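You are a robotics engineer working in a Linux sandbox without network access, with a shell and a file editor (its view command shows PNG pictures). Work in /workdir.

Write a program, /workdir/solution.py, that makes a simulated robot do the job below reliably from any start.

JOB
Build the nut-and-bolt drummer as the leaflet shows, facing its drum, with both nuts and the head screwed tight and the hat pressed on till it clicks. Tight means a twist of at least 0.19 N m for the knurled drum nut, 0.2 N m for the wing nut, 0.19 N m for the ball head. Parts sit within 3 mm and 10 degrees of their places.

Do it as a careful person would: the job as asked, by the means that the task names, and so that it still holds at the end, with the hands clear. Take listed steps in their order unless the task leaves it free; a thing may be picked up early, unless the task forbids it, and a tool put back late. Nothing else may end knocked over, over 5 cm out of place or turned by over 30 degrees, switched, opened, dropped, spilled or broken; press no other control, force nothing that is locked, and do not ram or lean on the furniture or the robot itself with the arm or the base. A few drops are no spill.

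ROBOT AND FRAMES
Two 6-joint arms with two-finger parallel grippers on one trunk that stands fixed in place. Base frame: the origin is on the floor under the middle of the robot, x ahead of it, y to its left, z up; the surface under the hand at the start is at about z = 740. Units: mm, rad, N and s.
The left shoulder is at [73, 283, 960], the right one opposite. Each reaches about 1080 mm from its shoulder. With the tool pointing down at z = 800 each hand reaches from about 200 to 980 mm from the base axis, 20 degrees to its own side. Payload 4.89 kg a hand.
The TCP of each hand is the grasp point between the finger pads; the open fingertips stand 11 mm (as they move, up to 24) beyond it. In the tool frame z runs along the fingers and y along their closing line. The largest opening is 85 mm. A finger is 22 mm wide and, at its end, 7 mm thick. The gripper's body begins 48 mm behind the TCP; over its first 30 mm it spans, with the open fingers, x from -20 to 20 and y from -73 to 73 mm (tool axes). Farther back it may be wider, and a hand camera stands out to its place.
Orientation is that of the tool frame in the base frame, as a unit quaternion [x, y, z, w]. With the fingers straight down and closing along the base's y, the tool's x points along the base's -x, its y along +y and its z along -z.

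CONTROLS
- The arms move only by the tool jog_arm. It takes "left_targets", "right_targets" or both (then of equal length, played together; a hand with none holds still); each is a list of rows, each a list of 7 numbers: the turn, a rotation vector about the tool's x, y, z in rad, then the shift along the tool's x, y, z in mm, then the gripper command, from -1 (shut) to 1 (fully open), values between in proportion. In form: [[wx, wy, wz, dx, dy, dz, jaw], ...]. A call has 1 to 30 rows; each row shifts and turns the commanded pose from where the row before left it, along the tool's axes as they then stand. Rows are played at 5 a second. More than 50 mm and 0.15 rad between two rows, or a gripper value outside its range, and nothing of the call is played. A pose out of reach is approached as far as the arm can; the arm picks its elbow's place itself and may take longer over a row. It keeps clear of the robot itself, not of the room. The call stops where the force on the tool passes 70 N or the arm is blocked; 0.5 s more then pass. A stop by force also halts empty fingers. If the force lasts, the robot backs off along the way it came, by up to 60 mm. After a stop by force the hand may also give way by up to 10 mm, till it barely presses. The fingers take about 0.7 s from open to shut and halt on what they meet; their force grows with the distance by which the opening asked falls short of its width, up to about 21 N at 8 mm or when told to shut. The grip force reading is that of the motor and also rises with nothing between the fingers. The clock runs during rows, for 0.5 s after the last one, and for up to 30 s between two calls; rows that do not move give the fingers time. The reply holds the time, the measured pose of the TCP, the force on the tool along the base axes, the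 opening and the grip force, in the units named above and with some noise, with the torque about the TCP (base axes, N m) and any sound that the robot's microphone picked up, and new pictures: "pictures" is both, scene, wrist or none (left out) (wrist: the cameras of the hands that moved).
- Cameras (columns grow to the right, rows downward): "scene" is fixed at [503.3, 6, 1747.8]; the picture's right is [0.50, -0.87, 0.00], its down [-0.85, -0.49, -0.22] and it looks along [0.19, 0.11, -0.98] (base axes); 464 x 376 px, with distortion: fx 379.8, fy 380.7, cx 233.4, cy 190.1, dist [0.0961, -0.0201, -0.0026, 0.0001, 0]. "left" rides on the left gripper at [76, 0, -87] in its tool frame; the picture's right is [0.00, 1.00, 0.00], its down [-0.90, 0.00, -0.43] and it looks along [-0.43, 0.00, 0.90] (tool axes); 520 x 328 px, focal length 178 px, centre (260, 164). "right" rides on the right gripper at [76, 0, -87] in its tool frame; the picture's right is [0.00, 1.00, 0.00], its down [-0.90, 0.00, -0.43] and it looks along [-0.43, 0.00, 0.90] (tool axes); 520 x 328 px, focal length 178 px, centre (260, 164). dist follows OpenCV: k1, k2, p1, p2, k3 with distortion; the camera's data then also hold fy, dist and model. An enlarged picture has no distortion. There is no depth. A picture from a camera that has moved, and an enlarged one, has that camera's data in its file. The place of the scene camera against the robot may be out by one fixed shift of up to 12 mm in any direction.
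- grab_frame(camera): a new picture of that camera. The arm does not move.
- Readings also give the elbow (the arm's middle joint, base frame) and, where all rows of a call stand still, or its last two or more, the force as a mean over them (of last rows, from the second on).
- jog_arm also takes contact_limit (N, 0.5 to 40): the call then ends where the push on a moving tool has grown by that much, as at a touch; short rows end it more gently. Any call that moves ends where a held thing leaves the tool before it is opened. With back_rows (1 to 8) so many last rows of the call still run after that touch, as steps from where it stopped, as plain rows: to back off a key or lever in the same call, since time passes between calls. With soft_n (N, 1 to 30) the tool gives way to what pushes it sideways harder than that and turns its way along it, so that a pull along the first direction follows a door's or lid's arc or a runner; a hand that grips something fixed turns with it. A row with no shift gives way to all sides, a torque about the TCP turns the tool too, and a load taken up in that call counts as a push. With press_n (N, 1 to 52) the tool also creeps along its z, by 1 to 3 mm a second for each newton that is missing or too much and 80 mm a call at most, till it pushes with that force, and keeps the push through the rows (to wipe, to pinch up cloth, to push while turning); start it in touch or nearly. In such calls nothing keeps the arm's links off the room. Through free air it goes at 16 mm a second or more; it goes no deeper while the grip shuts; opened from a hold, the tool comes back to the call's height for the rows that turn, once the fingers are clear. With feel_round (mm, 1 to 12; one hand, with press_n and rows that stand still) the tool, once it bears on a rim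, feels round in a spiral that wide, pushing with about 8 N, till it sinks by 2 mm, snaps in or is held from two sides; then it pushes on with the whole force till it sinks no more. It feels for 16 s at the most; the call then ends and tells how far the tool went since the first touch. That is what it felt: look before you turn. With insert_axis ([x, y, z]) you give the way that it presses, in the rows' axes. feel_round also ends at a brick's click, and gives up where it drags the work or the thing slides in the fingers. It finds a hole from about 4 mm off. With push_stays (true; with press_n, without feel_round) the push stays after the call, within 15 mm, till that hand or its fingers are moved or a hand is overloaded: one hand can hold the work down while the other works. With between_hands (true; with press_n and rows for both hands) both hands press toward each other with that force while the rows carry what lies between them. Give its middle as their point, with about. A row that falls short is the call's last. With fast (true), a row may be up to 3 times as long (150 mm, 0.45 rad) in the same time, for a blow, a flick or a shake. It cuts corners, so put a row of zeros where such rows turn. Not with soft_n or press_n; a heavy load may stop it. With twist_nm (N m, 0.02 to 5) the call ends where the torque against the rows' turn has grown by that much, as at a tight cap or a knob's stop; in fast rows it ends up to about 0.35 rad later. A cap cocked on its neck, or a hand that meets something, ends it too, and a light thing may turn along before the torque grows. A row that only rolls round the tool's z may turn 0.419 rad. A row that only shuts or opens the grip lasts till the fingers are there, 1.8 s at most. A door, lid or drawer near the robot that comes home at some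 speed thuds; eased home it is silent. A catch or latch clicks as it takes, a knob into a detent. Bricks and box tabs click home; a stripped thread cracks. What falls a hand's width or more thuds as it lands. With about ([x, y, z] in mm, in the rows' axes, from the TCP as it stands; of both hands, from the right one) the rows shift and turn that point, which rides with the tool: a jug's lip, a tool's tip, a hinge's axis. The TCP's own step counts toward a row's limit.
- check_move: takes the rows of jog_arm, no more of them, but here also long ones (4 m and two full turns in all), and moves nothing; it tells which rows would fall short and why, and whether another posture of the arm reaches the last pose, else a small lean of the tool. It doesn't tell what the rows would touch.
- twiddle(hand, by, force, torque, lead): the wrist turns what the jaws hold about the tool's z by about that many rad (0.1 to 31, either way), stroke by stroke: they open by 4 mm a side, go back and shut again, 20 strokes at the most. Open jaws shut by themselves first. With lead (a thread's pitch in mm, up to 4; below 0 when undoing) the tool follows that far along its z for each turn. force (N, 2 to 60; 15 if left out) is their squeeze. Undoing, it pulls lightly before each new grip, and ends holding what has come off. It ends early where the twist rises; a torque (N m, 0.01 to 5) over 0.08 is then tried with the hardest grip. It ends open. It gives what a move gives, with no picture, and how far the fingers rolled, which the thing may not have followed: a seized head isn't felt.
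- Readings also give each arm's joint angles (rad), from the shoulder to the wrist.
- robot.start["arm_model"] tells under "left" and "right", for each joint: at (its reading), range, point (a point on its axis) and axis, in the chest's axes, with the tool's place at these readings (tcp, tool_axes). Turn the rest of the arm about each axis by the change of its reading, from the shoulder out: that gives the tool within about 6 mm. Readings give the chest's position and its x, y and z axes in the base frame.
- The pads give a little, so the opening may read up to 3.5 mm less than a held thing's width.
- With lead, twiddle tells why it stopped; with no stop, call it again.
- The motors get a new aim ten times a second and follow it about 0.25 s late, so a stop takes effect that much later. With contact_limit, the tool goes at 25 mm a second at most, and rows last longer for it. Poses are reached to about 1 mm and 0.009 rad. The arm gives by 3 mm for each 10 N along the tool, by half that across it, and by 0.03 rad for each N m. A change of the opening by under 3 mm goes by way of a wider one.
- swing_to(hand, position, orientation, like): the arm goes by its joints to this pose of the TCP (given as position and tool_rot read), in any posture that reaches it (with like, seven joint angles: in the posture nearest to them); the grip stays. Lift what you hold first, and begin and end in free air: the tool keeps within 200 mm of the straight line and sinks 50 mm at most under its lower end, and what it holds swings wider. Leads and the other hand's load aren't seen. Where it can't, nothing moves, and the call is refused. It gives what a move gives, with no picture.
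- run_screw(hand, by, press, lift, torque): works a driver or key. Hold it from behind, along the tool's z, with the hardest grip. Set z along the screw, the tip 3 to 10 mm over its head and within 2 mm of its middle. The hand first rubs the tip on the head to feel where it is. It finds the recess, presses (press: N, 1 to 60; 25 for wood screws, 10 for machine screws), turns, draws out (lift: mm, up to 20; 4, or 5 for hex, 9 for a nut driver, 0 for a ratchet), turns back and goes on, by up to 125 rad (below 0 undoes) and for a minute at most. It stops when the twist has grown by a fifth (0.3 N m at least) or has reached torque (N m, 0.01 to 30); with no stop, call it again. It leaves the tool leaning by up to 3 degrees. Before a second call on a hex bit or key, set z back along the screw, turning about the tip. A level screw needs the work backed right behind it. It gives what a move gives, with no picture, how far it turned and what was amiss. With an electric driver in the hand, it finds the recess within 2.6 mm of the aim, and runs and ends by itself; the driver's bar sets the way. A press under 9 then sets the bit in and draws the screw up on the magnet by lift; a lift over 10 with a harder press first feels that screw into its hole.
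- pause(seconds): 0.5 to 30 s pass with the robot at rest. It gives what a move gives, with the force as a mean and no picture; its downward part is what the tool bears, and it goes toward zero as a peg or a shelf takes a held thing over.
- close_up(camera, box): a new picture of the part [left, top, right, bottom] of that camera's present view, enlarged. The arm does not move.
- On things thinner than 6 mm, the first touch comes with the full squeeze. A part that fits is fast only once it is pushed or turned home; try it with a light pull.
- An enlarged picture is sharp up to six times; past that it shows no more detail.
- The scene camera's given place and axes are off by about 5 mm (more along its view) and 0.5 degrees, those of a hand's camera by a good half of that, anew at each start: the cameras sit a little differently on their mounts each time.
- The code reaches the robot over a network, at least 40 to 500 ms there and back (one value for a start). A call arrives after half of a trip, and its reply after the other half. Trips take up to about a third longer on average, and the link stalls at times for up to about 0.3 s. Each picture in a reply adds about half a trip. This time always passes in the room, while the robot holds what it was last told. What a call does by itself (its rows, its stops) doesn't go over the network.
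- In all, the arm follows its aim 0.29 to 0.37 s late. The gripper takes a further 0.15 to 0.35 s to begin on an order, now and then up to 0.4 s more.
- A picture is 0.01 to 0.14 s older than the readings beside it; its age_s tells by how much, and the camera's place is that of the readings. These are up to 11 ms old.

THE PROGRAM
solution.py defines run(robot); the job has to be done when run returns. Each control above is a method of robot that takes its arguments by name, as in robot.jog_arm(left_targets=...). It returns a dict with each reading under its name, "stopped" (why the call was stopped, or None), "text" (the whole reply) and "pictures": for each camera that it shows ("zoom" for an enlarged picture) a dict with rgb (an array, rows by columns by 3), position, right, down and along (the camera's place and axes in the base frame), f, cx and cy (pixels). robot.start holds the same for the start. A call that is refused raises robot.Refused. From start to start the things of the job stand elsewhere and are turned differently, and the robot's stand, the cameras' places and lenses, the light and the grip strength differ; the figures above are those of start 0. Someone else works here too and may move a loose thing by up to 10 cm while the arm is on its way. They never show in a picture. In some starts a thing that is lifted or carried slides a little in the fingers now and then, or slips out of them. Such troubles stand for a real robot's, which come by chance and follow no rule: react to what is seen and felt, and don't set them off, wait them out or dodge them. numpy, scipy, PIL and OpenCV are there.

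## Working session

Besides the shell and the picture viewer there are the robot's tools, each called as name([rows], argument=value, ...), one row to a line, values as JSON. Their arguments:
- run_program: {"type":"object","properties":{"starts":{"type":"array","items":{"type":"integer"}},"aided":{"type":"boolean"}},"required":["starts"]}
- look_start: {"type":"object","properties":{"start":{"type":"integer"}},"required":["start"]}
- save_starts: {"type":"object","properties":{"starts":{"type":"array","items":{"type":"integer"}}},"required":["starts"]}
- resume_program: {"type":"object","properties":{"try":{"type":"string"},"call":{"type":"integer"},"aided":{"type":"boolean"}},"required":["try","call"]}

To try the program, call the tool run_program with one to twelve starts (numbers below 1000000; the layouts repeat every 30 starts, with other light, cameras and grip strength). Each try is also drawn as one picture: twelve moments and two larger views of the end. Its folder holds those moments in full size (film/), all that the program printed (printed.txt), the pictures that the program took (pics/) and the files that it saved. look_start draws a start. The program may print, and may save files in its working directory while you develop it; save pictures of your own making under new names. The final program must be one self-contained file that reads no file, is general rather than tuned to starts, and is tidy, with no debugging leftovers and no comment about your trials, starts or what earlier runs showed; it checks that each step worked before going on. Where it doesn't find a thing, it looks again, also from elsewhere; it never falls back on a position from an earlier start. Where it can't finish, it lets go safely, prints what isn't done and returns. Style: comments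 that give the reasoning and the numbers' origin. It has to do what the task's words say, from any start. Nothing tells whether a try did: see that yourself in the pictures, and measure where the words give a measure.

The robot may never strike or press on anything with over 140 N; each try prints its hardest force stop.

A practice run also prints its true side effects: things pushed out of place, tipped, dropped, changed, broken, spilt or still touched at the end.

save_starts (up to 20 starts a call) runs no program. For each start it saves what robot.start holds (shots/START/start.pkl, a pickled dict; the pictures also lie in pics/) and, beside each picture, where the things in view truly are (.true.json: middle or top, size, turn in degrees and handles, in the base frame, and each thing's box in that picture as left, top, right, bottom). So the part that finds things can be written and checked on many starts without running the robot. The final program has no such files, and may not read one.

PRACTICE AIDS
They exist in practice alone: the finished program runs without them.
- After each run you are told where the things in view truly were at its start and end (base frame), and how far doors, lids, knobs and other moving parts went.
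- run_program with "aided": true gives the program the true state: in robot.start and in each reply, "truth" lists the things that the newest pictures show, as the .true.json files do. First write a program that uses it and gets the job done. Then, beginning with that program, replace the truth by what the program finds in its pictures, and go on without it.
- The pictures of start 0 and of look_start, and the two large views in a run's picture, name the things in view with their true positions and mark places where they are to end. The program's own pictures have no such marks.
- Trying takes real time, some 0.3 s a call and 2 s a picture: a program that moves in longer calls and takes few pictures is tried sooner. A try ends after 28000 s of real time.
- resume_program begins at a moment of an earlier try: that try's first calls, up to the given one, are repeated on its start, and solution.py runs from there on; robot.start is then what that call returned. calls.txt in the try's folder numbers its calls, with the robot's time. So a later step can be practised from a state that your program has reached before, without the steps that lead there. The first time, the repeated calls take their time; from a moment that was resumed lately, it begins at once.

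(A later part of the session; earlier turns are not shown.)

```bash
cd /workdir && cat src/e_arm.py src/f_bench.py
```

```text
# ----------------------------------------------------------------------------
# The arms.
# ----------------------------------------------------------------------------

DOWN = pose(np.diag([-1.0, 1, -1]))     # fingers down, the camera on the robot's side
OPEN = 85.0
SAG = 20.0      # mm kept free under a carried part, which may slide down in the fingers


class Trouble(Exception):
    """The job can't go on."""


class Mishap(Trouble):
    """A step didn't work, but is worth another go after a new look."""


class Kinematics:
    """Closed-form joint angles of one arm, in the posture that it starts in."""

    def __init__(self, model, chest):
        point, axis, tcp = np.array(model["point"]), np.array(model["axis"]), np.array(model["tcp"])
        # The right arm is the mirror image of the left one, so all is worked out for the left.
        self.mirror = np.diag([1, np.sign(point[0, 1]), 1, 1])
        self.pivot = apply(self.mirror, point[0] + chest)
        self.offset = abs((tcp - point[0]) @ axis[1])
        self.upper, self.fore = (np.linalg.norm(np.cross(point[b] - point[a], axis[1]))
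                                 for a, b in ((1, 3), (3, 4)))
        self.link = abs((tcp - point[4]) @ axis[5])
        self.tool = np.linalg.norm(np.cross(tcp - point[5], axis[5]))
        self.range = np.delete(model["range"], 2, 0)
        # The elbow keeps off its stretched singularity and off the fold where the hand meets the arm.
        self.range[2] = 0.1, 2.66

    def solve(self, T, roomy=False):
        """The six angles and points along the wrist and forearm, or None out of reach.

        A roomy pose leaves the joints enough play for small corrections.
        """
        T = self.mirror @ T @ self.mirror
        x, z = T[:3, 0], T[:3, 2]
        wrist = T[:3, 3] - self.tool * z - self.pivot
        distance = np.hypot(*wrist[:2])
        if distance < 1.5 * self.offset:
            return None
        pan = np.arctan2(wrist[1], wrist[0]) + np.arcsin(self.offset / distance)
        ahead, aside = heading(pan), heading(pan + np.pi / 2)
        link = unit(np.cross(z, aside))
        inner = wrist - self.link * link
        u, v = inner @ ahead, inner[2]
        cos = (u * u + v * v - self.upper ** 2 - self.fore ** 2) / (2 * self.upper * self.fore)
        if abs(cos) > 1 or abs(z @ aside) > 0.95:
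            return None
        elbow = np.arccos(cos)
        lift = np.arctan2(u, v) - np.arctan2(self.fore * np.sin(elbow), self.upper + self.fore * cos)
        q = np.array([-pan, lift, elbow, lift + elbow - np.arctan2(-link[2], link @ ahead),
                      np.pi / 2 + np.arcsin(z @ aside), np.arctan2(np.cross(link, x) @ z, -link @ x)])
        if (q < self.range[:, 0] + roomy * np.array([.04, .04, .2, .04, .04, .1])).any() \
                or (q > self.range[:, 1] - roomy * np.array([.04, .04, .04, .04, .04, .1])).any():
            return None
        back = -(ahead * np.sin(lift + elbow) + Z * np.cos(lift + elbow))
        end = inner + self.offset * aside
        spine = [wrist + 60 * z, wrist, (wrist + inner) / 2, inner, (inner + end) / 2,
                 *(end + back * d for d in (0, 70, 140, 210))]
        return q, apply(self.mirror, np.array(spine) + self.pivot)

    def orientation(self, q):
        """The tool's orientation at the joint angles q."""
        T = turn(-Z * q[0]) @ turn(Y * (q[1] + q[2] - q[3])) @ turn(X * (q[4] - np.pi / 2)) \
            @ turn(Z * q[5]) @ DOWN
        return self.mirror @ T @ self.mirror


def fingertip(opening):
    """How far the fingertips stand beyond the TCP: they swing on 57 mm links, from 11 to 24 mm."""
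    return np.sqrt(57.0 ** 2 - (opening / 2 - 5.5) ** 2) - 32.6


def finger_boxes(opening):
    """Boxes (x0, x1, y0, y1, z0, z1) round the +y finger: pad, its backing, then the linkage."""
    y, z = opening / 2, fingertip(opening)
    return [(-11, 11, y, y + 7.5, z - 38, z),
            (-8, 8, y + 7, y + 14.5, z - 25, z - 6),
            (-8, 8, y + 7, y + 18, z - 40, z - 25),
            (-20, 20, y + 1.5, y + 15, z - 55, z - 39),
            (-14, 14, y + 7, y + 31, z - 58, z - 42),
            (-20, 20, 0, max(63, y + 31), -95, -48)]


def box_skin(box, spacing):
    axes = [np.linspace(a, b, int(np.ceil((b - a) / spacing)) + 1) for a, b in np.reshape(box, (3, 2))]
    points = lattice(*axes)
    return points[((points == box[::2]) | (points == box[1::2])).any(1)]


def both_fingers(points):
    return np.vstack([points, points * (1, -1, 1)])


# The hand behind the fingers, measured in a picture from the other hand: the round
# housing, the camera, its stalk and the small box opposite.
HOUSING = np.vstack([
    [38 * heading(a) + z * Z for a in np.arange(0, 6.2, 0.24) for z in np.arange(-80, -200, -9)],
    box_skin((61, 97, -15, 15, -112, -77), 8), box_skin((36, 65, -6, 6, -120, -98), 8),
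    box_skin((-54, -29, -22, 22, -118, -76), 8)])
LINK_BALL = 55 * sphere_points(50)      # the wrist and the forearm are about 100 mm thick


@lru_cache(maxsize=None)
def finger_clouds(opening):
    """Points on the slim ends of the fingers, and on their linkage."""
    boxes = finger_boxes(opening)
    return (both_fingers(np.vstack([box_skin(b, 2.5) for b in boxes[:3]])),
            both_fingers(np.vstack([box_skin(b, 5.5) for b in boxes[3:]])))


class Relief:
    """The height of the table and all on it, in 1 mm cells, to keep the arms clear of it."""

    CORNER, CELLS = np.array([100, -800]), (1250, 1700)

    def __init__(self, heights):
        self.heights = heights
        self._widened = {}

    @classmethod
    def level(cls, z):
        return cls(np.full(cls.CELLS, z, np.float32))

    def cells(self, points):
        row, column = ((points[..., k] + (0.5 - self.CORNER[k])).astype(int) for k in (0, 1))
        return row * self.CELLS[1] + column

    def raised(self, points):
        """A copy that reaches up to these points."""
        heights = self.heights.copy()
        np.maximum.at(heights.ravel(), self.cells(points).clip(0, heights.size - 1), points[:, 2].astype(np.float32))
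        return Relief(heights)

    def height(self, points, margin=0):
        """The greatest height within margin mm of each point."""
        if margin not in self._widened:
            form = cv2.MORPH_ELLIPSE if 1 < margin < 10 else cv2.MORPH_RECT
            self._widened[margin] = cv2.dilate(
                self.heights, cv2.getStructuringElement(form, (2 * margin + 1,) * 2))
        return self._widened[margin].take(self.cells(points), mode="clip")

    def gap(self, points, margin=0):
        return (points[:, 2] - self.height(points, margin)).min()


class Arm:
    """One arm with its gripper and its camera."""

    CAMERA = pose(np.array([[0, 1, 0], [-0.903, 0, -0.43], [-0.43, 0, 0.903]]).T, (76.3, 0, -86.4))
    PICTURE = np.array([520, 328])

    def __init__(self, robot, side):
        self.robot, self.side = robot, side
        self.kinematics = Kinematics(robot.start["arm_model"][side], robot.start["chest position"])
        self.focal = robot.start["pictures"][side]["f"]
        self.correction = np.eye(4)     # from the camera's given pose to its true one
        self.aim = OPEN                 # the opening asked for
        self.load = None                # points of what is held, in the tool frame
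        self.clicked = False            # whether a catch has been heard to take
        self.read(robot.start)
        self.commanded = self.pose      # the pose that the next row starts from
        # The camera's given place and the tool's reading differ by a fixed shift of a millimetre or two.
        self.bias = robot.start["pictures"][side]["position"] - (self.pose @ self.CAMERA)[:3, 3]

    def read(self, reply):
        def value(name):
            return np.array(reply[f"{self.side}_{name}"])
        self.pose = pose(Rotation.from_quat(value("tool_rot")).as_matrix(), value("position"))
        self.opening = float(value("opening"))
        # The mean over still rows is good to 0.1 N, a single reading to 0.5 N.
        self.force = value("mean force" if f"{self.side}_mean force" in reply else "wrist_force")
        self.torque = value("wrist_torque") #DEV
        return reply

    def fits(self, T, relief, openings=None, spare=0, load=None, roomy=True):
        """Whether the arm reaches T and is clear of the relief there, with spare mm in hand."""
        if load is not None and relief.gap(apply(T, load), spare) < SAG:
            return False
        # The margins grow with the distance from the fingertips, as the hand's model gets rougher.
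        for opening in openings or (self.opening,):
            tips, linkage = finger_clouds(round(opening))
            if relief.gap(apply(T, tips), 1 + spare) < 0.5 + spare \
                    or relief.gap(apply(T, linkage), 3 + spare) < 2 + spare:
                return False
        if relief.gap(apply(T, HOUSING), 6 + spare) < 4 + spare:
            return False
        solution = self.kinematics.solve(T, roomy)
        return solution is not None and relief.gap((solution[1][:, None] + LINK_BALL).reshape(-1, 3), 15) > 5

    def rows(self, path):
        jaw = float(np.clip(self.aim / OPEN * 2 - 1, -1, 1))
        steps = (inverse(a) @ b for a, b in zip([self.commanded, *path], path))
        return [[*rotvec_of(step).tolist(), *step[:3, 3].tolist(), jaw] for step in steps]

    def play(self, path, rest=2, **options):
        """Follow a list of poses, then stand for some rows, since the arm lags its aim.

        Returns why the move was stopped, or None.
        """
        path = [*path, *[path[-1] if len(path) else self.commanded] * rest]
        rows = self.rows(path)
        for first in range(0, len(rows), 30):
            try:
                reply = self.read(self.robot.jog_arm(**{f"{self.side}_targets": rows[first:first + 30]}, **options))
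            except self.robot.Refused as refusal:
                self.reckon([self.commanded, *path])
                raise Mishap(f"the {self.side} arm refused a move ({refusal})") from refusal
            self.clicked |= any(sound in str(reply.get("heard")) for sound in ("click", "snap"))
            if reply["stopped"]:
                break
        self.reckon([self.commanded, *path] if reply["stopped"] else path[-1:] * 2)
        if "is now the measured" in reply["text"]:
            self.commanded = self.pose
        return reply["stopped"]

    def reckon(self, path):
        """Keep track of the commanded pose, which a call leaves somewhere on its path.

        The hand lands up to 0.7 mm off it, anew with each move; counting rows from
        the reading would add one such error to the next.
        """
        def distance(T):
            return np.linalg.norm((T - self.pose) * (60, 60, 60, 1))
        T = min((T for a, b in zip(path, path[1:]) for T in [a, *self.line(a, b, 0.2, 0.005)]), key=distance)
        share = np.interp(distance(T), (1, 3), (0.15, 1))   # far off, the robot has set it anew
        self.commanded = moved(T, T[:3, 3], share * np.r_[rotvec_of(self.pose @ inverse(T)), (self.pose - T)[:3, 3]])

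    def line(self, a, b, step=45.0, turn_step=0.14):
        """Poses along the straight way from a to b, within a row's limits."""
        way, rotvec = b[:3, 3] - a[:3, 3], rotvec_of(b @ inverse(a))
        n = int(max(1, np.ceil(np.linalg.norm(way) / step), np.ceil(np.linalg.norm(rotvec) / turn_step)))
        return [shift(way * k / n) @ turn_about(a[:3, 3], rotvec * k / n) @ a for k in range(1, n + 1)]

    def sweep(self, a, b):
        """As line, but turning the way the joints do, so that the wrist stays in its range."""
        ends = [self.kinematics.solve(T) for T in (a, b)]
        if any(end is None for end in ends):
            return None
        for n in itertools.count(int(np.linalg.norm(b[:3, 3] - a[:3, 3]) / 49) + 1):
            path = [shift(a[:3, 3] + t * (b - a)[:3, 3])
                    @ self.kinematics.orientation(ends[0][0] + t * (ends[1][0] - ends[0][0]))
                    for t in np.arange(1, n) / n] + [b]
            if all(np.trace(p[:3, :3].T @ q[:3, :3]) > 1 + 2 * np.cos(0.147)
                   for p, q in zip([a, *path], path)):
                return path

    def go(self, T, step=45.0, **options):
        return self.play(self.line(self.commanded, T, step), **options)

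    def route(self, T, relief, opening):
        """A clear way to T in two lists of poses: up as far as needed; then across and down."""
        def lifted(end, z):
            higher = shift(Z * max(0, z - end[2, 3])) @ end
            return higher if self.kinematics.solve(higher, roomy=True) else end

        start, a, b = self.commanded, self.commanded, T
        for z in min(start[2, 3], T[2, 3]) + np.arange(0, 400, 15):
            a, b = lifted(a, z), lifted(b, z)
            across = self.sweep(a, b)
            if across is None:
                continue
            checks = [p for u, v in zip([a, *across], across) for p in self.line(u, v, 16)]
            if self.fits(a, relief, None, 8, self.load, False) \
                    and all(self.fits(p, relief, (opening,), 8, self.load, False) for p in [a, *checks]):
                # A still row at each corner keeps the lagging arm from cutting it.
                return (self.line(start, a) + [a] if a[2, 3] > start[2, 3] else [],
                        across + ([b] + self.line(b, T, 30) if b[2, 3] > T[2, 3] else []))
        raise Mishap(f"the {self.side} hand has no clear way")

    def travel(self, T, relief, opening=None):
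        """Go to T over everything; the fingers take on a new opening only once they are up in the clear."""
        for _ in range(3):
            rise, rest = self.route(T, relief, opening or self.opening)
            if opening in (None, self.aim):
                stopped = self.play(rise + rest)
            else:
                stopped = (rise and self.play(rise, 0)) or self.grip(opening) \
                    or self.play(self.line(self.commanded, rest[0]) + rest[1:])
            if stopped:
                raise Mishap(f"the {self.side} hand was {stopped.split(';')[0]}")
            if np.linalg.norm((self.pose - T)[:3, 3]) < 5:
                return
        raise Mishap(f"the {self.side} hand falls short")

    def grip(self, opening):
        self.aim = opening
        return self.play([], 1)

    def centre(self, T, point, tolerance):
        """Nudge the hand sideways till a point of the tool frame is right over where it would be at T.

        The joints move in steps of 0.1 degrees, so each nudge lands up to 0.7 mm off anew.
        """
        for _ in range(5):
            miss = (apply(self.pose, point) - apply(T, point)) * (1, 1, 0)
            if np.linalg.norm(miss) < tolerance:
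                break
            self.go(shift(-0.7 * miss) @ self.commanded, rest=1)

    def roll(self, T):
        """How far the wrist is rolled about the tool's z from the middle of its range, at an upright pose."""
        wrist = apply(self.kinematics.mirror, T[:3, 3]) - self.kinematics.pivot
        pan = np.arctan2(wrist[1], wrist[0]) + np.arcsin(self.kinematics.offset / np.hypot(*wrist[:2]))
        return (self.kinematics.mirror[1, 1] * pan - np.arctan2(T[1, 0], T[0, 0])) % (2 * np.pi) - np.pi

    def spin(self, by, step, **options):
        """Roll about the tool's z, by step rad a row at most."""
        return self.play([self.commanded @ turn(Z * a) for a in np.linspace(0, by, int(abs(by) / step) + 2)[1:]],
                         **options)

    def look(self, points=None, blockers=()):
        """A picture, enlarged as far as still shows the points."""
        if points is None:
            picture = self.robot.grab_frame(camera=self.side)["pictures"][self.side]
        else:
            q = apply(inverse(self.pose @ self.CAMERA @ self.correction), points)
            pixels = np.clip(self.PICTURE / 2 + self.focal * q[:, :2] / np.maximum(q[:, 2:], 1),
                             0, self.PICTURE)
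            half = np.clip((np.ptp(pixels, axis=0) / self.PICTURE).max(), 1 / 6, 1) * self.PICTURE / 2
            middle = np.clip((pixels.min(0) + pixels.max(0)) / 2, half, self.PICTURE - half)
            box = np.r_[middle - half, middle + half].round(2).tolist()
            picture = self.robot.close_up(camera=self.side, box=box)["pictures"]["zoom"]
        return View(picture, self.bias, self.correction, [(Fingers(self.opening), self.pose), *blockers])

    def viewpoint(self, target, direction, distance, relief, yaw=None):
        """The handiest pose from which the camera sees target from about that direction."""
        now = np.arctan2(-self.pose[1, 0], -self.pose[0, 0])
        yaws = np.arange(-3, 4) * 30 * DEG if yaw is None else yaw * np.array([1, 0.8, 0.6])
        home = unit(apply(self.kinematics.mirror, self.kinematics.pivot) + 500 * Z - target)
        options = []
        # Rows 55 to 150 of the picture are well clear of the fingers and of its border.
        for rank, way in enumerate([direction, unit(direction + 0.4 * Z), unit(direction + 0.5 * home),
                                    unit(direction + 1.5 * home), unit(direction + 2 * Z), home]):
            for roll, col, row in itertools.product(yaws, (-0.6, -0.3, 0, 0.3, 0.6), (-0.6, -0.35, -0.08)):
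                T = turn(Z * roll) @ DOWN
                lean = swing(T[:3, :3] @ self.CAMERA[:3, :3] @ (col, row, 1), -way)
                T = turn(lean) @ T
                T = shift(target + distance * way - apply(T, self.CAMERA[:3, 3])) @ T
                options.append((2 * rank + np.linalg.norm(lean) + 0.5 * abs(col) + 0.5 * abs(row + 0.35)
                                + (0.3 * abs(roll - now) + 0.2 * abs(roll) if yaw is None
                                   else 2 * abs(roll - yaw)), T))
        for _, T in sorted(options, key=lambda option: option[0]):
            if self.fits(T, relief, (self.opening, OPEN), 10, self.load):
                return T
        return None


class Fingers:
    """The hand's own fingers, as something that blocks its camera's sight."""

    def __init__(self, opening):
        boxes = np.reshape(finger_boxes(opening), (-1, 3, 2)) + (-0.4, 0.4)
        self.boxes = np.vstack([boxes, boxes * np.array([1, -1, 1])[:, None]])

    def hides(self, points, eye):
        t = (self.boxes[:, None] - eye[:, None]) / (points - eye + 1e-9)[:, :, None]
        enter, leave = t.min(3).max(2), t.max(3).min(2)
        return ((enter < leave) & (enter < 1) & (leave > 0)).any(0)



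# ----------------------------------------------------------------------------
# The workbench: what stands where, as far as it has been seen.
# ----------------------------------------------------------------------------

TABLE = 740.0       # the table's height as given; the base, once measured, refines it


def chroma(rgb):
    """Red against green and blue against green, which shadows hardly change."""
    logs = np.log(rgb + 8)
    return logs[..., ::2] - logs[..., 1:2]


def find_mat(view):
    """The mat's pose, from the one green patch of its size, or None."""
    green = (chroma(view.blurred(1)) < (-0.1, 0.05)).all(2).astype(np.uint8)
    for contour in cv2.findContours(green, cv2.RETR_EXTERNAL, cv2.CHAIN_APPROX_NONE)[0]:
        border = view.ground(contour[:, 0], TABLE + MAT[2])
        centre, size, degrees = cv2.minAreaRect(border[:, :2].astype(np.float32))
        if np.allclose(sorted(size), MAT[:2], rtol=0.12):
            yaw = (degrees + 90 * (size[0] > size[1]) + 90) % 180 - 90
            return shift((*centre, TABLE + MAT[2])) @ turn(Z * yaw * DEG)
    return None


def disc(radius):
    return cv2.getStructuringElement(cv2.MORPH_ELLIPSE, (2 * radius + 1,) * 2)


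class Bench:
    """The poses of the mat, the base, the leaflet and the parts, and the clutter round them."""

    def __init__(self):
        self.mat_shape, self.base_shape, self.leaflet_shape = mat_shape(), base_shape(), leaflet_shape()
        self.mat = self.base = self.leaflet = None
        self.clutter = {}       # for each patch looked at, points on top of its large things
        self.loose = {}         # part: pose
        self.built = {}         # part: pose on the base
        self.tried = []         # tool pose and width of each grasp so far

    def floor(self, points, margin=0):
        """The height of the mat or the table under the points, with the mat grown by margin."""
        on_mat = (abs(apply(inverse(self.mat), points)[..., :2]) < np.divide(MAT[:2], 2) + margin).all(-1)
        return self.mat[2, 3] - MAT[2] * ~on_mat

    def off_the_edge(self, points, eye):
        """Whether points are seen clear of the mat's edge, which bears out any shape laid along it."""
        hits = (eye + (points - eye) * (self.mat[2, 3] - down - eye[2]) / (points - eye)[:, 2:] for down in (0, MAT[2]))
        return np.all([self.floor(hit, -2) == self.floor(hit, 2) for hit in hits], 0)

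    def hides(self, points, eye):
        """Whether the mat stands between the eye and points that lie low beside it."""
        top = self.mat[2, 3]
        hits = eye + (points - eye) * (top - eye[2]) / (points - eye)[:, 2:]
        return (np.maximum(points[:, 2], self.floor(points)) < top) & (self.floor(hits) == top)

    def assembly(self, but=None):
        return [(part.shape, self.base @ T) for part, T in self.built.items() if part is not but]

    def things(self, but=None):
        """(shape, pose) of the base and the parts."""
        return [(self.base_shape, self.base), *self.assembly(but),
                *((part.shape, T) for part, T in self.loose.items() if part is not but)]

    def relief(self, but=None):
        """The heights of everything but one part."""
        top = lattice(*(np.arange(-size / 2, size / 2, 0.7) for size in MAT[:2]), [0.0])
        for x, y, radius, height in PEGS:
            top[np.hypot(top[:, 0] - x, top[:, 1] - y) < radius, 2] = height
        points = [apply(self.mat, top), *self.clutter.values(),
                  *(apply(T, shape.skin) for shape, T in self.things(but))]
        if self.leaflet is not None:
            points.append(apply(self.leaflet @ LEAFLET_LEAN,
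                                lattice(np.arange(0, 298, 1.4), np.arange(-210, 210, 0.7), [0])))
        return Relief.level(self.mat[2, 3] - MAT[2]).raised(np.vstack(points))

    def strays(self, view, centre, half):
        """Places in a patch of the bench with edges that no known thing explains.

        Large things beside the mat (baskets, shirts) are noted as clutter on the way.
        """
        axes = [np.arange(-h - 45, h + 46.0) for h in half]     # with a border, to judge sizes
        points = centre + lattice(*axes, [0])
        on_plate = (abs(apply(inverse(self.base), points)[:, :2]) < np.subtract(PLATE_HALF, 4)).all(1)
        points[:, 2] = self.floor(points) + PLATE * on_plate + 0.5

        def picture(values):
            return np.reshape(values, (len(axes[0]), len(axes[1]), -1)).astype(np.float32).squeeze()
        view.blockers += [(self.mat_shape, self.mat), *self.things()]
        if self.leaflet is not None:
            view.blockers.append((self.leaflet_shape, self.leaflet))
        shown = cv2.erode(picture(view.shows(points)), disc(5)) > 0
        on_mat, at_mat, near_mat = (picture(self.floor(points, m) == self.mat[2, 3]) > 0 for m in (-4, 5, 25))
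        rgb = cv2.remap(view.blurred(0.8), picture(view.project(points)[0]), None, cv2.INTER_LINEAR)

        # The strip round the mat shows the wood's hue in this light. Its grain is up
        # to 0.07 off that; white plastic, the next most like it, is 0.2 off.
        hues, strip = chroma(rgb), shown & near_mat & ~at_mat
        wood = np.linalg.norm(hues - np.median(hues[strip], 0), axis=2) < 0.11 if strip.any() else shown
        large = cv2.morphologyEx(picture(shown & ~at_mat & ~wood), cv2.MORPH_CLOSE, disc(3))
        large = cv2.morphologyEx(large, cv2.MORPH_OPEN, disc(28), borderValue=0)
        inward = cv2.distanceTransform(large.astype(np.uint8), cv2.DIST_L2, 3).ravel()
        # Rims are up to 60 mm high and heaps up to 120; what is seen may lie at any such height.
        foot, height = points[inward > 0], (57 + inward[inward > 0]).clip(62, 120)
        self.clutter[tuple(centre.round())] = np.vstack([
            foot + (view.eye - foot) * (1, 1, 0) * h / (view.eye[2] - foot[:, 2:]) + np.outer(height, Z)
            for h in (0, 60)])

        gx, gy = np.gradient(np.log(rgb + DARK) @ CONTRASTS, axis=(0, 1))
        edges = (dot(gx, gx) + dot(gy, gy) > 0.09 ** 2) & shown & (on_mat | ~at_mat) \
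            & (cv2.dilate(large, disc(6)) == 0)
        crowd = cv2.GaussianBlur(picture(edges), (0, 0), 10)
        peaks = (crowd == cv2.dilate(crowd, disc(12))) & (crowd > 0.08)
        return list(points[peaks.ravel() & (abs(points - centre)[:, :2] <= np.add(half, 6)).all(1)])

    def rests(self, part, T):
        """A factor, 1 where the part at T lies on the mat, the table, the base's plate or a peg."""
        corners, middle = apply(T, part.shape.corners), part.middle(T)
        sunk = (self.floor(corners, -2) - corners[:, 2]).max()
        afloat = corners[:, 2].min() - self.floors(middle, part.shape.radius)[1]
        return 1 - 0.1 * np.clip(max(sunk, afloat) - 2.5, 0, 4)

    def floors(self, place, radius):
        """The lowest and the highest level that a part within radius of place may rest on."""
        low, high = self.floor(place, -radius), self.floor(place, radius)
        x, y, _ = apply(inverse(self.mat), place)
        perches = [height for px, py, _, height in PEGS if np.hypot(x - px, y - py) < radius]
        x, y, _ = apply(inverse(self.base), place)
        perches += [top for px, top in (FIGURE, DRUM, CYMBAL, HEAD_PEG) if np.hypot(x - px, y) < radius + 20]
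        return low, high + max([PLATE * (np.abs([x, y]) < np.add(PLATE_HALF, radius)).all(), *perches])

    def matches(self, part, views, place, count, hints=()):
        """(score, pose) for the likeliest poses of the part near place, and for those hinted at."""
        guesses = part.stencils.guesses(views, place, self.floors(place, part.shape.radius + 10), count)
        found = []
        for T in [*hints, *(shake(part.shape, T, views, 1.5 * part.stencils.cell)
                            for match, T in guesses if match > 0.24)]:
            T = fit(part.shape, shake(part.shape, T, views, 1.5), views)
            found.append((support(part.shape, T, views, self.off_the_edge) * self.rests(part, T), part.righted(T)))
        return found

    def is_free(self, part, T):
        """Whether the part could be at T without sharing its room with a known thing."""
        points = apply(T, part.cloud[::4])
        return all((shape.depth(apply(inverse(other), points)) > -0.5).mean() < 0.12
                   for shape, other in self.things(but=part)
                   if np.linalg.norm(apply(other, shape.middle) - part.middle(T)) < shape.radius + part.shape.radius)
```

```bash
cd /workdir && cat src/g_grasp.py src/h_scout.py
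```

```text
# ----------------------------------------------------------------------------
# Choosing a grasp that works both where the part lies and where it has to go.
# ----------------------------------------------------------------------------

BACK_OFF = 24.0     # mm from which the fingers come in along their own axis
LONGEST_SLIDE = 12.0
SCRAPE = 2.0        # mm by which a grasp may call for fingertips under the floor; they then close along it
DROP = 5.0          # mm over the mat from which a part may be let go, where the fingers touch down first
FRICTION = 0.45     # of the pads on steel, from the twist at which they slip
STEEPEST = 66 * DEG     # leaning more, the hand's housing meets the table


@dataclass
class Plan:
    cost: float
    hold: np.ndarray    # the tool's pose in the part's frame
    width: float
    opening: float
    scrapes: bool       # the part is so low that the fingertips must touch the floor
    goal: np.ndarray    # the part's pose when it is let go
    final: bool         # the goal is its place in the drummer, not a spot to take it anew from


def makeshift_pinches(part, lying):
    """Level pinches on the upper reaches of a part, for when its own pinches are out of reach."""
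    found = {}
    for azimuth, depth in itertools.product(range(0, 180, 10), (1, 2, 3, 4, 5, 6.5, 8, 11, 15)):
        level = inverse(lying) @ turn(Z * azimuth * DEG)
        points = apply(inverse(level), part.shape.skin)
        points = points[points[:, 2] > points[:, 2].max() - depth]
        ends = points[:, 1].min(), points[:, 1].max()
        near, far = (points[abs(points[:, 1] - end) < 0.5] for end in ends)
        # The hold is the shakier, the farther the two patches of touch are from facing each other.
        apart, partner = KDTree(far[:, ::2]).query(near[:, ::2])
        best = apart < apart.min() + 0.7
        a, b, width = near[best].mean(0), far[partner[best]].mean(0), np.ptp(ends)
        if width > 5 and apart.min() < FRICTION * width:
            frame = level @ shift(((a[0] + b[0]) / 2, np.mean(ends), min(a[2], b[2])))
            found[azimuth, round(width)] = Pinch(frame, width, 0, 0.3 + 6 * apart.min() / width, abs(a[0] - b[0]) / 2)
    return list(found.values())


def grasps(part, pinches):
    """All ways to hold the part, as arrays of (tool pose in the part's frame, width, weakness)."""
    found = []
    for frame, width, length, shaky, skew in pinches:
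        touch = np.linspace(-length / 2, length / 2, 25)
        heights = np.unique([0, *np.array([-0.4, 0.4]) * length * (length > 6)])
        for pitch, flip in itertools.product(np.arange(0, 360, 15) * DEG, (0, np.pi)):
            axes = turn(Y * pitch) @ DOWN @ turn(Z * flip)
            # The point at this height of the line of touch lies at (aside, deep) on the pad.
            height, aside, deep = lattice(heights, (0, -6, 6), (1.5, 3, 4.5, 6.5, 9, 13)).T[..., None]
            on_pad = np.minimum(11 - skew * abs(axes[0, 0]) - abs(aside + (touch - height) * axes[2, 0]),
                                deep - (touch - height) * axes[2, 2])
            span = length * (on_pad > 0.5).mean(1)
            lever = np.linalg.norm(apply(frame, height * Z) - part.shape.centroid, axis=1)
            # The pad's outermost millimetre is rounded and holds nothing.
            weakness = shaky + 2.2 / (on_pad.max(1) - 1).clip(0.01, 7) + (3 + 0.1 * lever) / (span + 3) \
                + 0.02 * abs(aside[:, 0])
            holds = np.tile(axes, (len(height), 1, 1))
            holds[:, :3, 3] = height * Z - aside * axes[:3, 0] \
                - (fingertip(width) - deep - skew * abs(axes[0, 2])) * axes[:3, 2]
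            sound = on_pad.max(1) > 1
            found.append((frame @ holds[sound], np.full(sound.sum(), width), weakness[sound]))
    return [np.concatenate(column) for column in zip(*found)]


def fingers_pass(part, hold, width):
    """Whether only the pads meet the part as the fingers come in and shut."""
    x, y, z = apply(inverse(hold), part.cloud).T
    x, y, tip = abs(x), abs(y) - width / 2, fingertip(width)
    return not (((x < 12) & (z < tip + 0.5) & (y > 0.7)) | ((x < 22) & (z < tip - 37) & (y > 0.7))
                | (z < -44)).any()


def seat_pose(part, yaw=0.0):
    """The part's place, in the base's frame."""
    return shift((part.post[0], 0, part.seat)) @ turn(Z * yaw)


def awkwardness(T, roll=0.06):
    """A cost for leaning the tool and for rolling its camera away from the robot's side."""
    lean = angle(T[..., :3, 2], -Z)
    return np.where(lean < STEEPEST, 0.8 * lean ** 2, np.inf) + roll * np.arctan2(T[..., 1, 0], -T[..., 0, 0]) ** 2


def seat_for(arm, bench, relief, part, hold, openings):
    """The best pose on its post to which the part can be taken in this hold, or None."""
    seats = sorted((bench.base @ seat_pose(part, yaw * DEG) for yaw in part.yaws),
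                   key=lambda seat: awkwardness(seat @ hold))
    # Where the fingers can't follow, a part that is well on its post may slide the last bit.
    for slide_down, seat in itertools.product((0, 5, LONGEST_SLIDE), seats[:12]):
        goal = shift(slide_down * Z) @ seat
        if slide_down <= max(0, part.reach - 5) and all(arm.fits(T, relief, openings, 1) for T in (
                goal @ hold, goal @ hold @ shift(-BACK_OFF * Z), shift(Z * (part.reach + 30)) @ seat @ hold)):
            return goal
    return None


def free_spots(bench, relief, part, lying):
    """Places on the mat with room round them, the roomiest and nearest first."""
    spots = apply(bench.mat, lattice(np.arange(-80, 81, 10), np.arange(-220, 221, 10), [0]))
    room = sum(10.0 * (relief.height(spots, margin) < spots[:, 2] + 2) for margin in (20, 30, 40, 50))
    fresh = np.linalg.norm((spots - part.middle(lying))[:, :2], axis=1) > 30
    merit = room - 0.08 * np.linalg.norm(spots[:, :2], axis=1) - 0.03 * abs(spots[:, 1])
    chosen = []
    for k in np.argsort(-merit):
        if fresh[k] and room[k] + 10 > part.shape.radius - 5 \
                and all(np.linalg.norm(spots[k] - other) > 50 for other in chosen):
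            chosen.append(spots[k])
    return chosen[:3]


def spot_for(arm, relief, spots, part, up, hold, openings):
    """A pose on a free spot where the part can be set down this way up and in this hold, or None."""
    options = []
    for (rank, spot), yaw in itertools.product(enumerate(spots), np.arange(0, 360, 30) * DEG):
        T = turn(Z * yaw) @ turn(swing(up, Z))
        T = shift(spot - (*part.middle(T)[:2], (part.shape.corners @ up).min())) @ T
        if arm.kinematics.solve(T @ hold):
            # With its top toward the robot, a lying part is easy to stand up afterwards.
            options.append((0.3 * rank + awkwardness(T @ hold) + T[0, 2], T))
    for _, T in sorted(options, key=lambda option: option[0])[:16]:
        if all(arm.fits(shift(DROP * Z) @ T @ hold @ shift(-back * Z), relief, openings) for back in (0, BACK_OFF)):
            return T
    return None


@lru_cache(maxsize=None)
def landings(part):
    """Ways up in which the part may be let go on the mat, and a cost for how it then comes to rest."""
    ups = np.vstack([Z, -Z, sphere_points(4000)])       # 3 degrees apart
    tree = KDTree(ups)
    near = tree.query(ups, 20)[1]
    # It keeps tipping the way that lowers its centre of mass most.
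    height = ((part.shape.centroid - part.shape.corners) @ ups.T).max(0)
    rest = near[np.arange(len(ups)), height[near].argmin(1)]
    for _ in range(7):
        rest = rest[rest]
    tilt = np.arccos(abs(ups[rest, 2]) if part.reversible else ups[rest, 2])
    cost = 2.5 * (tilt - tilt.min())[near].max(1) + 1.2 * angle(ups, ups[rest])
    some = tree.query(np.vstack([Z, -Z, sphere_points(700)]))[1]
    return ups[some], cost[some]


def finger_corners(holds, openings):
    """The four outer corners of the fingertips, for arrays of tool poses and of openings for each."""
    for x, side in itertools.product((-11, 11), (-1, 1)):
        yield (np.stack(np.broadcast_arrays(x, side * (openings / 2 + 7.5), fingertip(openings), 1), -1)
               @ holds.mT)[..., :3]


def mounting_costs(part, holds):
    """For each hold, the cost of putting the part on its post with it."""
    costs = awkwardness(holds, roll=0)
    if part.twist or part.snaps:    # these need the tool's axis on the post's
        aside = np.linalg.norm(np.cross(holds[:, :3, 2], holds[:, :3, 3]), axis=1)
        costs[(angle(holds[:, :3, 2], -Z) > DEG) | (aside > 1)] = np.inf
    # The post's tip must stay out of the palm.
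    x, _, z = ((Z * (part.reach - LONGEST_SLIDE) - holds[:, None, :3, 3]) @ holds[:, :3, :3])[:, 0].T
    return np.where((abs(x) < 30) & (z < -45), np.inf, costs)


def landing_costs(part, holds, widths):
    """For each hold, the least cost of setting the part down with it, and the way up for that."""
    ups, costs = landings(part)
    lean = np.arccos(np.clip(-holds[:, :3, 2] @ ups.T, -1, 1))
    gap = reduce(np.minimum, (corner[:, 0] @ ups.T for corner in finger_corners(holds, widths[:, None] + 3))) \
        - (part.shape.corners @ ups.T).min(0)
    costs = np.where((lean < STEEPEST) & (gap > 1 - DROP), costs + 0.8 * lean ** 2 + 0.25 * (1 - gap).clip(0), np.inf)
    return costs.min(1), ups[costs.argmin(1)]


def plan_grasp(arm, bench, part):
    """The best way for this arm to take the part toward its place, or None.

    If no hold serves for both ends, the part is set down on the mat as nearly
    upright as can be, to be taken anew from there.
    """
    plans = [plan_with(arm, bench, part, part.pinches)]
    if not (plans[0] and plans[0].final) and (pinches := makeshift_pinches(part, bench.loose[part])):
        plans.append(plan_with(arm, bench, part, pinches))
    return min(filter(None, plans), key=lambda plan: plan.cost, default=None)


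def plan_with(arm, bench, part, pinches):
    """The cheapest plan that uses one of these pinches and is clear at both ends, or None.

    Costs only rank the choices: a deep, upright hold is about 0.5, a set-down on the way adds 3.
    """
    relief = bench.relief(but=part)
    lying = bench.loose[part]
    # The part's height is off by up to 2 mm against the relief's, but it is known to rest on it.
    corners = apply(lying, part.shape.corners)
    lying = shift(-Z * np.clip((corners[:, 2] - bench.floor(corners, -2)).min(), -2, 2)) @ lying
    holds, widths, weakness = grasps(part, pinches)
    picks = lying @ holds
    # Each hold comes with choices, at a cost: the gap a side, the spare room, and whether it scrapes.
    gaps, spares, scrapes, penalties = np.array([(5, 1, 0, 0), (3, 1, 0, 0.3), (2.5, 0, 0, 0.8), (2.5, 0, SCRAPE, 4)]).T
    costs = (weakness + awkwardness(picks))[:, None] + penalties
    for T, width in bench.tried:    # what has failed on this spot is likely to fail again
        alike = (np.linalg.norm((picks - T)[:, :3, 3], axis=1) < 20) & (abs(picks[:, :3, 1] @ T[:3, 1]) > 0.9)
        costs[alike & (abs(widths - width) < 2)] += 0.5
        costs[alike & (picks[:, :3, 0] @ T[:3, 0] > 0.98)] += 0.3
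    for corner in finger_corners(picks, widths[:, None] + 2 * gaps):    # a quick first test
        costs[corner[..., 2] + scrapes < relief.height(corner, 1) + 0.5 + spares] = np.inf
    some = np.isfinite(costs).any(1)
    holds, widths, picks, costs = holds[some], widths[some], picks[some], costs[some]

    landing, ups = landing_costs(part, holds, widths)
    total = costs + np.array([mounting_costs(part, holds), 3 + landing])[..., None]
    if pinches is not part.pinches:     # too unsure a hold to meet a post with
        total[0] = np.inf
    spots = free_spots(bench, relief, part, lying)
    failures = [0, 0]
    for aside, k, choice in zip(*np.unravel_index(np.argsort(total, None)[:12000], total.shape)):
        if total[aside, k, choice] == np.inf or failures[aside] > 200:
            continue
        openings, pick = (widths[k], widths[k] + 2 * gaps[choice]), shift(scrapes[choice] * Z) @ picks[k]
        way = [pick @ shift(-BACK_OFF * Z * t) for t in (0, 0.33, 0.67, 1)] + [shift(40 * Z) @ pick]
        if not (fingers_pass(part, holds[k], widths[k])
                and all(arm.fits(T, relief, openings, int(spares[choice])) for T in way)):
            continue
        goal = spot_for(arm, relief, spots, part, ups[k], holds[k], openings) if aside \
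            else seat_for(arm, bench, relief, part, holds[k], openings)
        if goal is not None:
            # At full stretch the arm can't come in over things, so the other one should rather do it.
            stretched = not all(arm.kinematics.solve(shift(110 * Z) @ T, roomy=True) for T in (pick, goal @ holds[k]))
            return Plan(total[aside, k, choice] + stretched, holds[k], *openings, scrapes[choice] > 0, goal, not aside)
        failures[aside] += 1
    return None


# ----------------------------------------------------------------------------
# Looking round with the hand cameras.
# ----------------------------------------------------------------------------

SURE = 0.36         # a support that wrong matches hardly ever reach
LIKELY = 0.27       # the least support of a right match, in poor light or half hidden
FAINT = 0.2         # the same from one side, between the fingers
BALL = sphere_points(30)
THREE_SIDES = [heading(245 * DEG, 36 * DEG), heading(115 * DEG, 36 * DEG), heading(np.pi, 3 * DEG)]
LOW_SIDES = [heading(215 * DEG, 55 * DEG), heading(145 * DEG, 55 * DEG)]    # these show heights best


class Scout:
    """Keeps the bench's picture up to date, and only one arm at a time over it."""

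    def __init__(self, robot):
        self.arms = Arm(robot, "left"), Arm(robot, "right")
        self.bench, self.parts = Bench(), kit()
        self.arm = self.arms[1]
        self.calibrated = set()

    def relief(self, but=None):
        # Until the leaflet is found, the hands stay as high as they start.
        return Relief.level(TABLE + 280) if self.bench.leaflet is None else self.bench.relief(but)

    def park(self):
        self.arm.travel(shift(apply(self.arm.kinematics.mirror, (450, 480, TABLE + 325))) @ DOWN, self.relief(), OPEN)

    def use(self, arm):
        if arm is not self.arm:
            self.park()
            self.arm = arm
        if self.bench.leaflet is not None and arm not in self.calibrated:
            self.calibrate()

    def face(self, target, direction, distance, yaw=None):
        """Bring the camera to a viewpoint; False if there is none."""
        relief = self.relief()
        T = self.arm.viewpoint(target, direction, distance, relief, yaw)
        if T is not None:
            self.arm.travel(T, relief, OPEN if self.arm.load is None else None)
        return T is not None

    def get_bearings(self):
        """Find the mat, the base on it and the leaflet behind it."""
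        bench = self.bench
        self.use(self.arms[0])
        for x, y in ((600, 30), (500, 250), (500, -150), (750, 100)):
            self.arm.travel(shift((x, y, TABLE + 410)) @ turn(-0.15 * Y) @ DOWN, self.relief())
            bench.mat = find_mat(self.arm.look())
            if bench.mat is not None:
                break
        else:
            raise Trouble("the mat with the kit is not to be seen")
        self.find_base()
        self.find_leaflet()
        self.calibrate()
        self.face(bench.mat[:3, 3], Z, 450)
        bench.mat[2, 3] = bench.base[2, 3]
        bench.mat = fit(bench.mat_shape, bench.mat, [self.arm.look(apply(bench.mat, 1.1 * bench.mat_shape.corners))],
                        (10, 6, 4, 4), (bench.mat, STANDING))
        self.find_leaflet()

    def find_base(self):
        bench, shape = self.bench, self.bench.base_shape
        for azimuth in (180, 130, 230):
            self.face(bench.mat[:3, 3], heading(azimuth * DEG, 20 * DEG), 440)
            view = self.arm.look(apply(bench.mat, lattice((-170, 130), (-220, 220), [0])))
            T = slide(shape, bench.mat, view, 150, np.arange(0, 180, 4) * DEG)
            # The plate looks the same from either end; the posts tell them apart.
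            options = [fit(shape, shake(shape, T @ turn(Z * yaw), [view], 6), [view]) for yaw in (0, np.pi)]
            scores = [support(shape, option, [view]) for option in options]
            log('base', T[:3, 3], scores) #DEV
            if max(scores) > LIKELY:
                bench.base = T @ turn(Z * np.pi * np.argmax(scores))
                return
        raise Trouble("the drummer's base is not to be seen")

    def find_leaflet(self):
        shape, behind = self.bench.leaflet_shape, self.bench.mat @ shift((MAT[0] / 2 + 60, 0, -MAT[2]))
        for azimuth in (180, 150, 210):
            self.face(apply(behind, shape.middle), heading(azimuth * DEG, 35 * DEG), 480)
            view = self.arm.look(apply(behind, shape.middle + 1.5 * (shape.corners - shape.middle)))
            T = slide(shape, behind, view, 140, np.arange(-30, 31) * DEG)
            T = fit(shape, T, [view], (10, 6, 4, 4), (T, STANDING))
            log('leaflet', T[:3, 3], rotvec_of(T) / DEG, support(shape, T, [view])) #DEV
            if support(shape, fit(shape, T, [view], (8, 6, 4, 4)), [view]) > LIKELY:
                self.bench.leaflet = T
                return
        raise Trouble("the leaflet, which the arms must keep clear of, is not to be seen")

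    def calibrate(self):
        """Learn how the camera sits on its mount, and the base's exact pose, from seven sides."""
        arm, bench = self.arm, self.bench
        wide, close = [], []
        for azimuth, tilt, distance, yaw in ((180, 15, 260, 0), (0, 0, 190, 100), (90, 38, 200, 40), (0, 0, 170, 0),
                                             (270, 38, 200, -40), (0, 0, 190, -100), (180, 40, 210, 0)):
            if self.face(apply(bench.base, 70 * Z), heading(azimuth * DEG, tilt * DEG), distance, yaw * DEG):
                wide.append(arm.look(apply(bench.base, lattice((-95, 95), (-50, 50), (0, 60))), bench.assembly()))
                close += [arm.look(apply(bench.base, [(x, 0, top - 10)]), bench.assembly())
                          for x, top in (FIGURE, CYMBAL)]
        # The plate's lone edges can't be mistaken for each other, so it leads the way.
        T, correction = fit_camera(plate(Shape(2.0, 2.0)), bench.base, wide, arm.correction, (12, 12, 8, 8, 5, 3, 2))
        T, correction = fit_camera(bench.base_shape, T, wide + close, correction,
                                   (2, 1.5, 1, 1, 0.7, 0.7, 0.5, 0.5, 0.4))
        log('cal', arm.side, T[:3, 3], rotvec_of(T) / DEG, correction[:3, 3], rotvec_of(correction) / DEG, len(wide), support(bench.base_shape, T, close)) #DEV
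        if len(wide) < 4 or support(bench.base_shape, T, close) < LIKELY:
            raise Trouble(f"the {arm.side} camera could not be calibrated")
        arm.correction, bench.base = correction, T
        self.calibrated.add(arm)

    def photograph(self, places, radius, distance):
        """For each of some places that lie close together, views from three sides."""
        blockers = [(self.bench, np.eye(4))]
        views = [[self.arm.look(place + radius * BALL, blockers) for place in places]
                 for direction in THREE_SIDES if self.face(np.mean(places, 0), direction, distance)]
        if not views:
            raise Mishap(f"the {self.arm.side} camera can't get near")
        return list(zip(*views))

    def nearer_arm(self, place):
        """The arm to look at a place with; the one in use is kept while it reaches well."""
        reach = [np.hypot(*(apply(arm.kinematics.mirror, place) - arm.kinematics.pivot)[:2]) for arm in self.arms]
        return self.arm if reach[self.arms.index(self.arm)] < 780 else self.arms[int(np.argmin(reach))]

    def survey(self, near=None, lean=Z, least=LIKELY):
        """Go over the bench, or the patches near a place, and name the things not yet known."""
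        bench, half = self.bench, np.array([85, 100])
        rows = lattice((300, 100, -100, -300), (-205, -35, 135), [0])[:, [1, 0, 2]].reshape(4, 3, 3)
        rows[1::2] = rows[1::2, ::-1]
        places = []
        for centre in apply(bench.mat, rows.reshape(-1, 3)):
            if near is None or (abs(centre - near)[:2] < half + 115).all():
                self.use(self.nearer_arm(centre))
                if self.face(centre, lean, 380, 0):
                    view = self.arm.look(centre + lattice(*zip(-half - 25, half + 50), [0]))
                    places += bench.strays(view, centre, half)
        log('places', *[p[:2].round() for p in places]) #DEV
        candidates = []
        while places:
            places.sort(key=lambda place: np.linalg.norm(place - self.arm.pose[:3, 3]))
            first = places[0]
            group = [place + 12 * Z for place in places if np.linalg.norm(place - first) < 150]
            places = [place for place in places if np.linalg.norm(place - first) >= 150]
            with suppress(Mishap):      # a place out of reach must not keep the others from being named
                candidates += self.candidates(group)
        # The best matches go first; no part can be in two places, nor two parts in one.
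        named = set()
        for score, T, part in sorted(candidates, key=lambda candidate: -candidate[0]):
            if part not in named and score > (SURE if part in bench.loose else least) and bench.is_free(part, T):
                named.add(part)
                elsewhere = np.linalg.norm(part.middle(T) - part.middle(bench.loose.get(part, T))) > 10
                if not (elsewhere and self.inspect(part)):      # it has moved only if its old place is empty
                    bench.loose[part] = T
                log('  named', part.name, round(score, 2), part.middle(T), round(angle(T[:3, 2], Z) / DEG)) #DEV

    def candidates(self, group):
        """(score, pose, part) for all that might lie at some places close together."""
        self.use(self.nearer_arm(np.mean(group, 0)))
        for place, views in zip(group, self.photograph(group, 50, 290)):
            if not all(view.shows(place + 15 * BALL).all() for view in views):      # at the group's rim
                views, = self.photograph([place], 50, 290)
            yield from ((*match, part) for part in self.parts if part not in self.bench.built
                        for match in self.bench.matches(part, views, place, 3))

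    def inspect(self, part, arm=None, least=LIKELY):
        """Measure a loose part from close by; forget its pose if it is no longer there."""
        last = self.bench.loose[part]
        self.use(arm or self.nearer_arm(part.middle(last)))
        views, = self.photograph([part.middle(last)], part.shape.radius + 12, 210)
        score, T = best(self.bench.matches(part, views, part.middle(last), 8, [last]))
        log('inspect', part.name, round(score, 2), part.middle(T), part.middle(T) - part.middle(last), round(angle(T[:3, 2], Z) / DEG)) #DEV
        del self.bench.loose[part]
        if score > least and self.bench.is_free(part, T):
            self.bench.loose[part] = T
        return part in self.bench.loose

    def look_at(self, part, T):
        return [self.arm.look(part.middle(T) + (part.shape.radius + 8) * BALL, self.bench.things(but=part))]

    def look_at_base(self, part, T):
        """A view of the whole base and a sharper one of the part's post, with the part at T in the way."""
        bench, (x, top) = self.bench, part.post
        blockers = [*bench.assembly(but=part), (part.shape, T)]
        return [self.arm.look(apply(bench.base, points), blockers)
                for points in (1.1 * bench.base_shape.corners, lattice((x - 25, x + 25), (-25, 25), (PLATE, top)))]

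    def track_base(self, views):
        """Follow the base, which stands loose and creeps as it is worked on."""
        bench, shape = self.bench, self.bench.base_shape
        matches = []
        for reach in (0, 4, 10):
            T = shake(shape, bench.base, views, reach) if reach else bench.base
            T = fit(shape, T, views, (2, 1.5, 1, 1), (bench.base, STANDING))
            log('base', views[0].file, reach, round(support(shape, T, views), 2), (T - bench.base)[:2, 3], rotvec_of(T @ inverse(bench.base))[2:] / DEG) #DEV
            matches.append((support(shape, T, views), T))
            if matches[-1][0] > LIKELY:
                break
        score, T = best(matches)
        if score < FAINT:
            self.find_base()
            self.calibrate()
            raise Mishap("the base wasn't where it had stood")
        bench.base = T

    def find_on_post(self, part):
        """Measure a part that should be on its post, and return how far it is over its seat."""
        bench = self.bench
        guess, close, wide = bench.built[part], [], []
        for side in LOW_SIDES:
            if self.face(part.middle(bench.base @ guess), side, 200):
                close += self.look_at(part, bench.base @ guess)
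                wide += self.look_at_base(part, bench.base @ guess)
        if not close:
            raise Mishap(f"the {self.arm.side} camera can't get near")
        self.track_base(wide)
        for view in wide:
            view.blockers[-1] = bench.base_shape, bench.base
        # If it isn't where it was left, it may have stuck anywhere along the post.
        for views, lifts in ((close, (0, 3, -3)), (wide, np.arange(0, part.reach + 3, 3) + part.seat - guess[2, 3])):
            options = [fit(part.shape, shake(part.shape, T, views, 2.5), views, prior=(T, ON_A_POST))
                       for T in (shift(lift * Z) @ bench.base @ guess for lift in lifts)]
            score, T = best((support(part.shape, T, views), T) for T in options)
            log('on post', views[0].file, round(score, 2), (inverse(bench.base @ seat_pose(part)) @ T)[:3, 3], rotvec_of(inverse(bench.base @ guess) @ T) / DEG) #DEV
            [show(v, [(part.shape, T)]) for v in views]; tru(self, part.name) #DEV
            x, y, z = (inverse(bench.base) @ T)[:3, 3]
            if score > LIKELY and np.hypot(x - part.post[0], y) < 4.5:
                bench.built[part] = inverse(bench.base) @ T
                return z - part.seat
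        del bench.built[part]
        raise Mishap("it isn't on its post")
```

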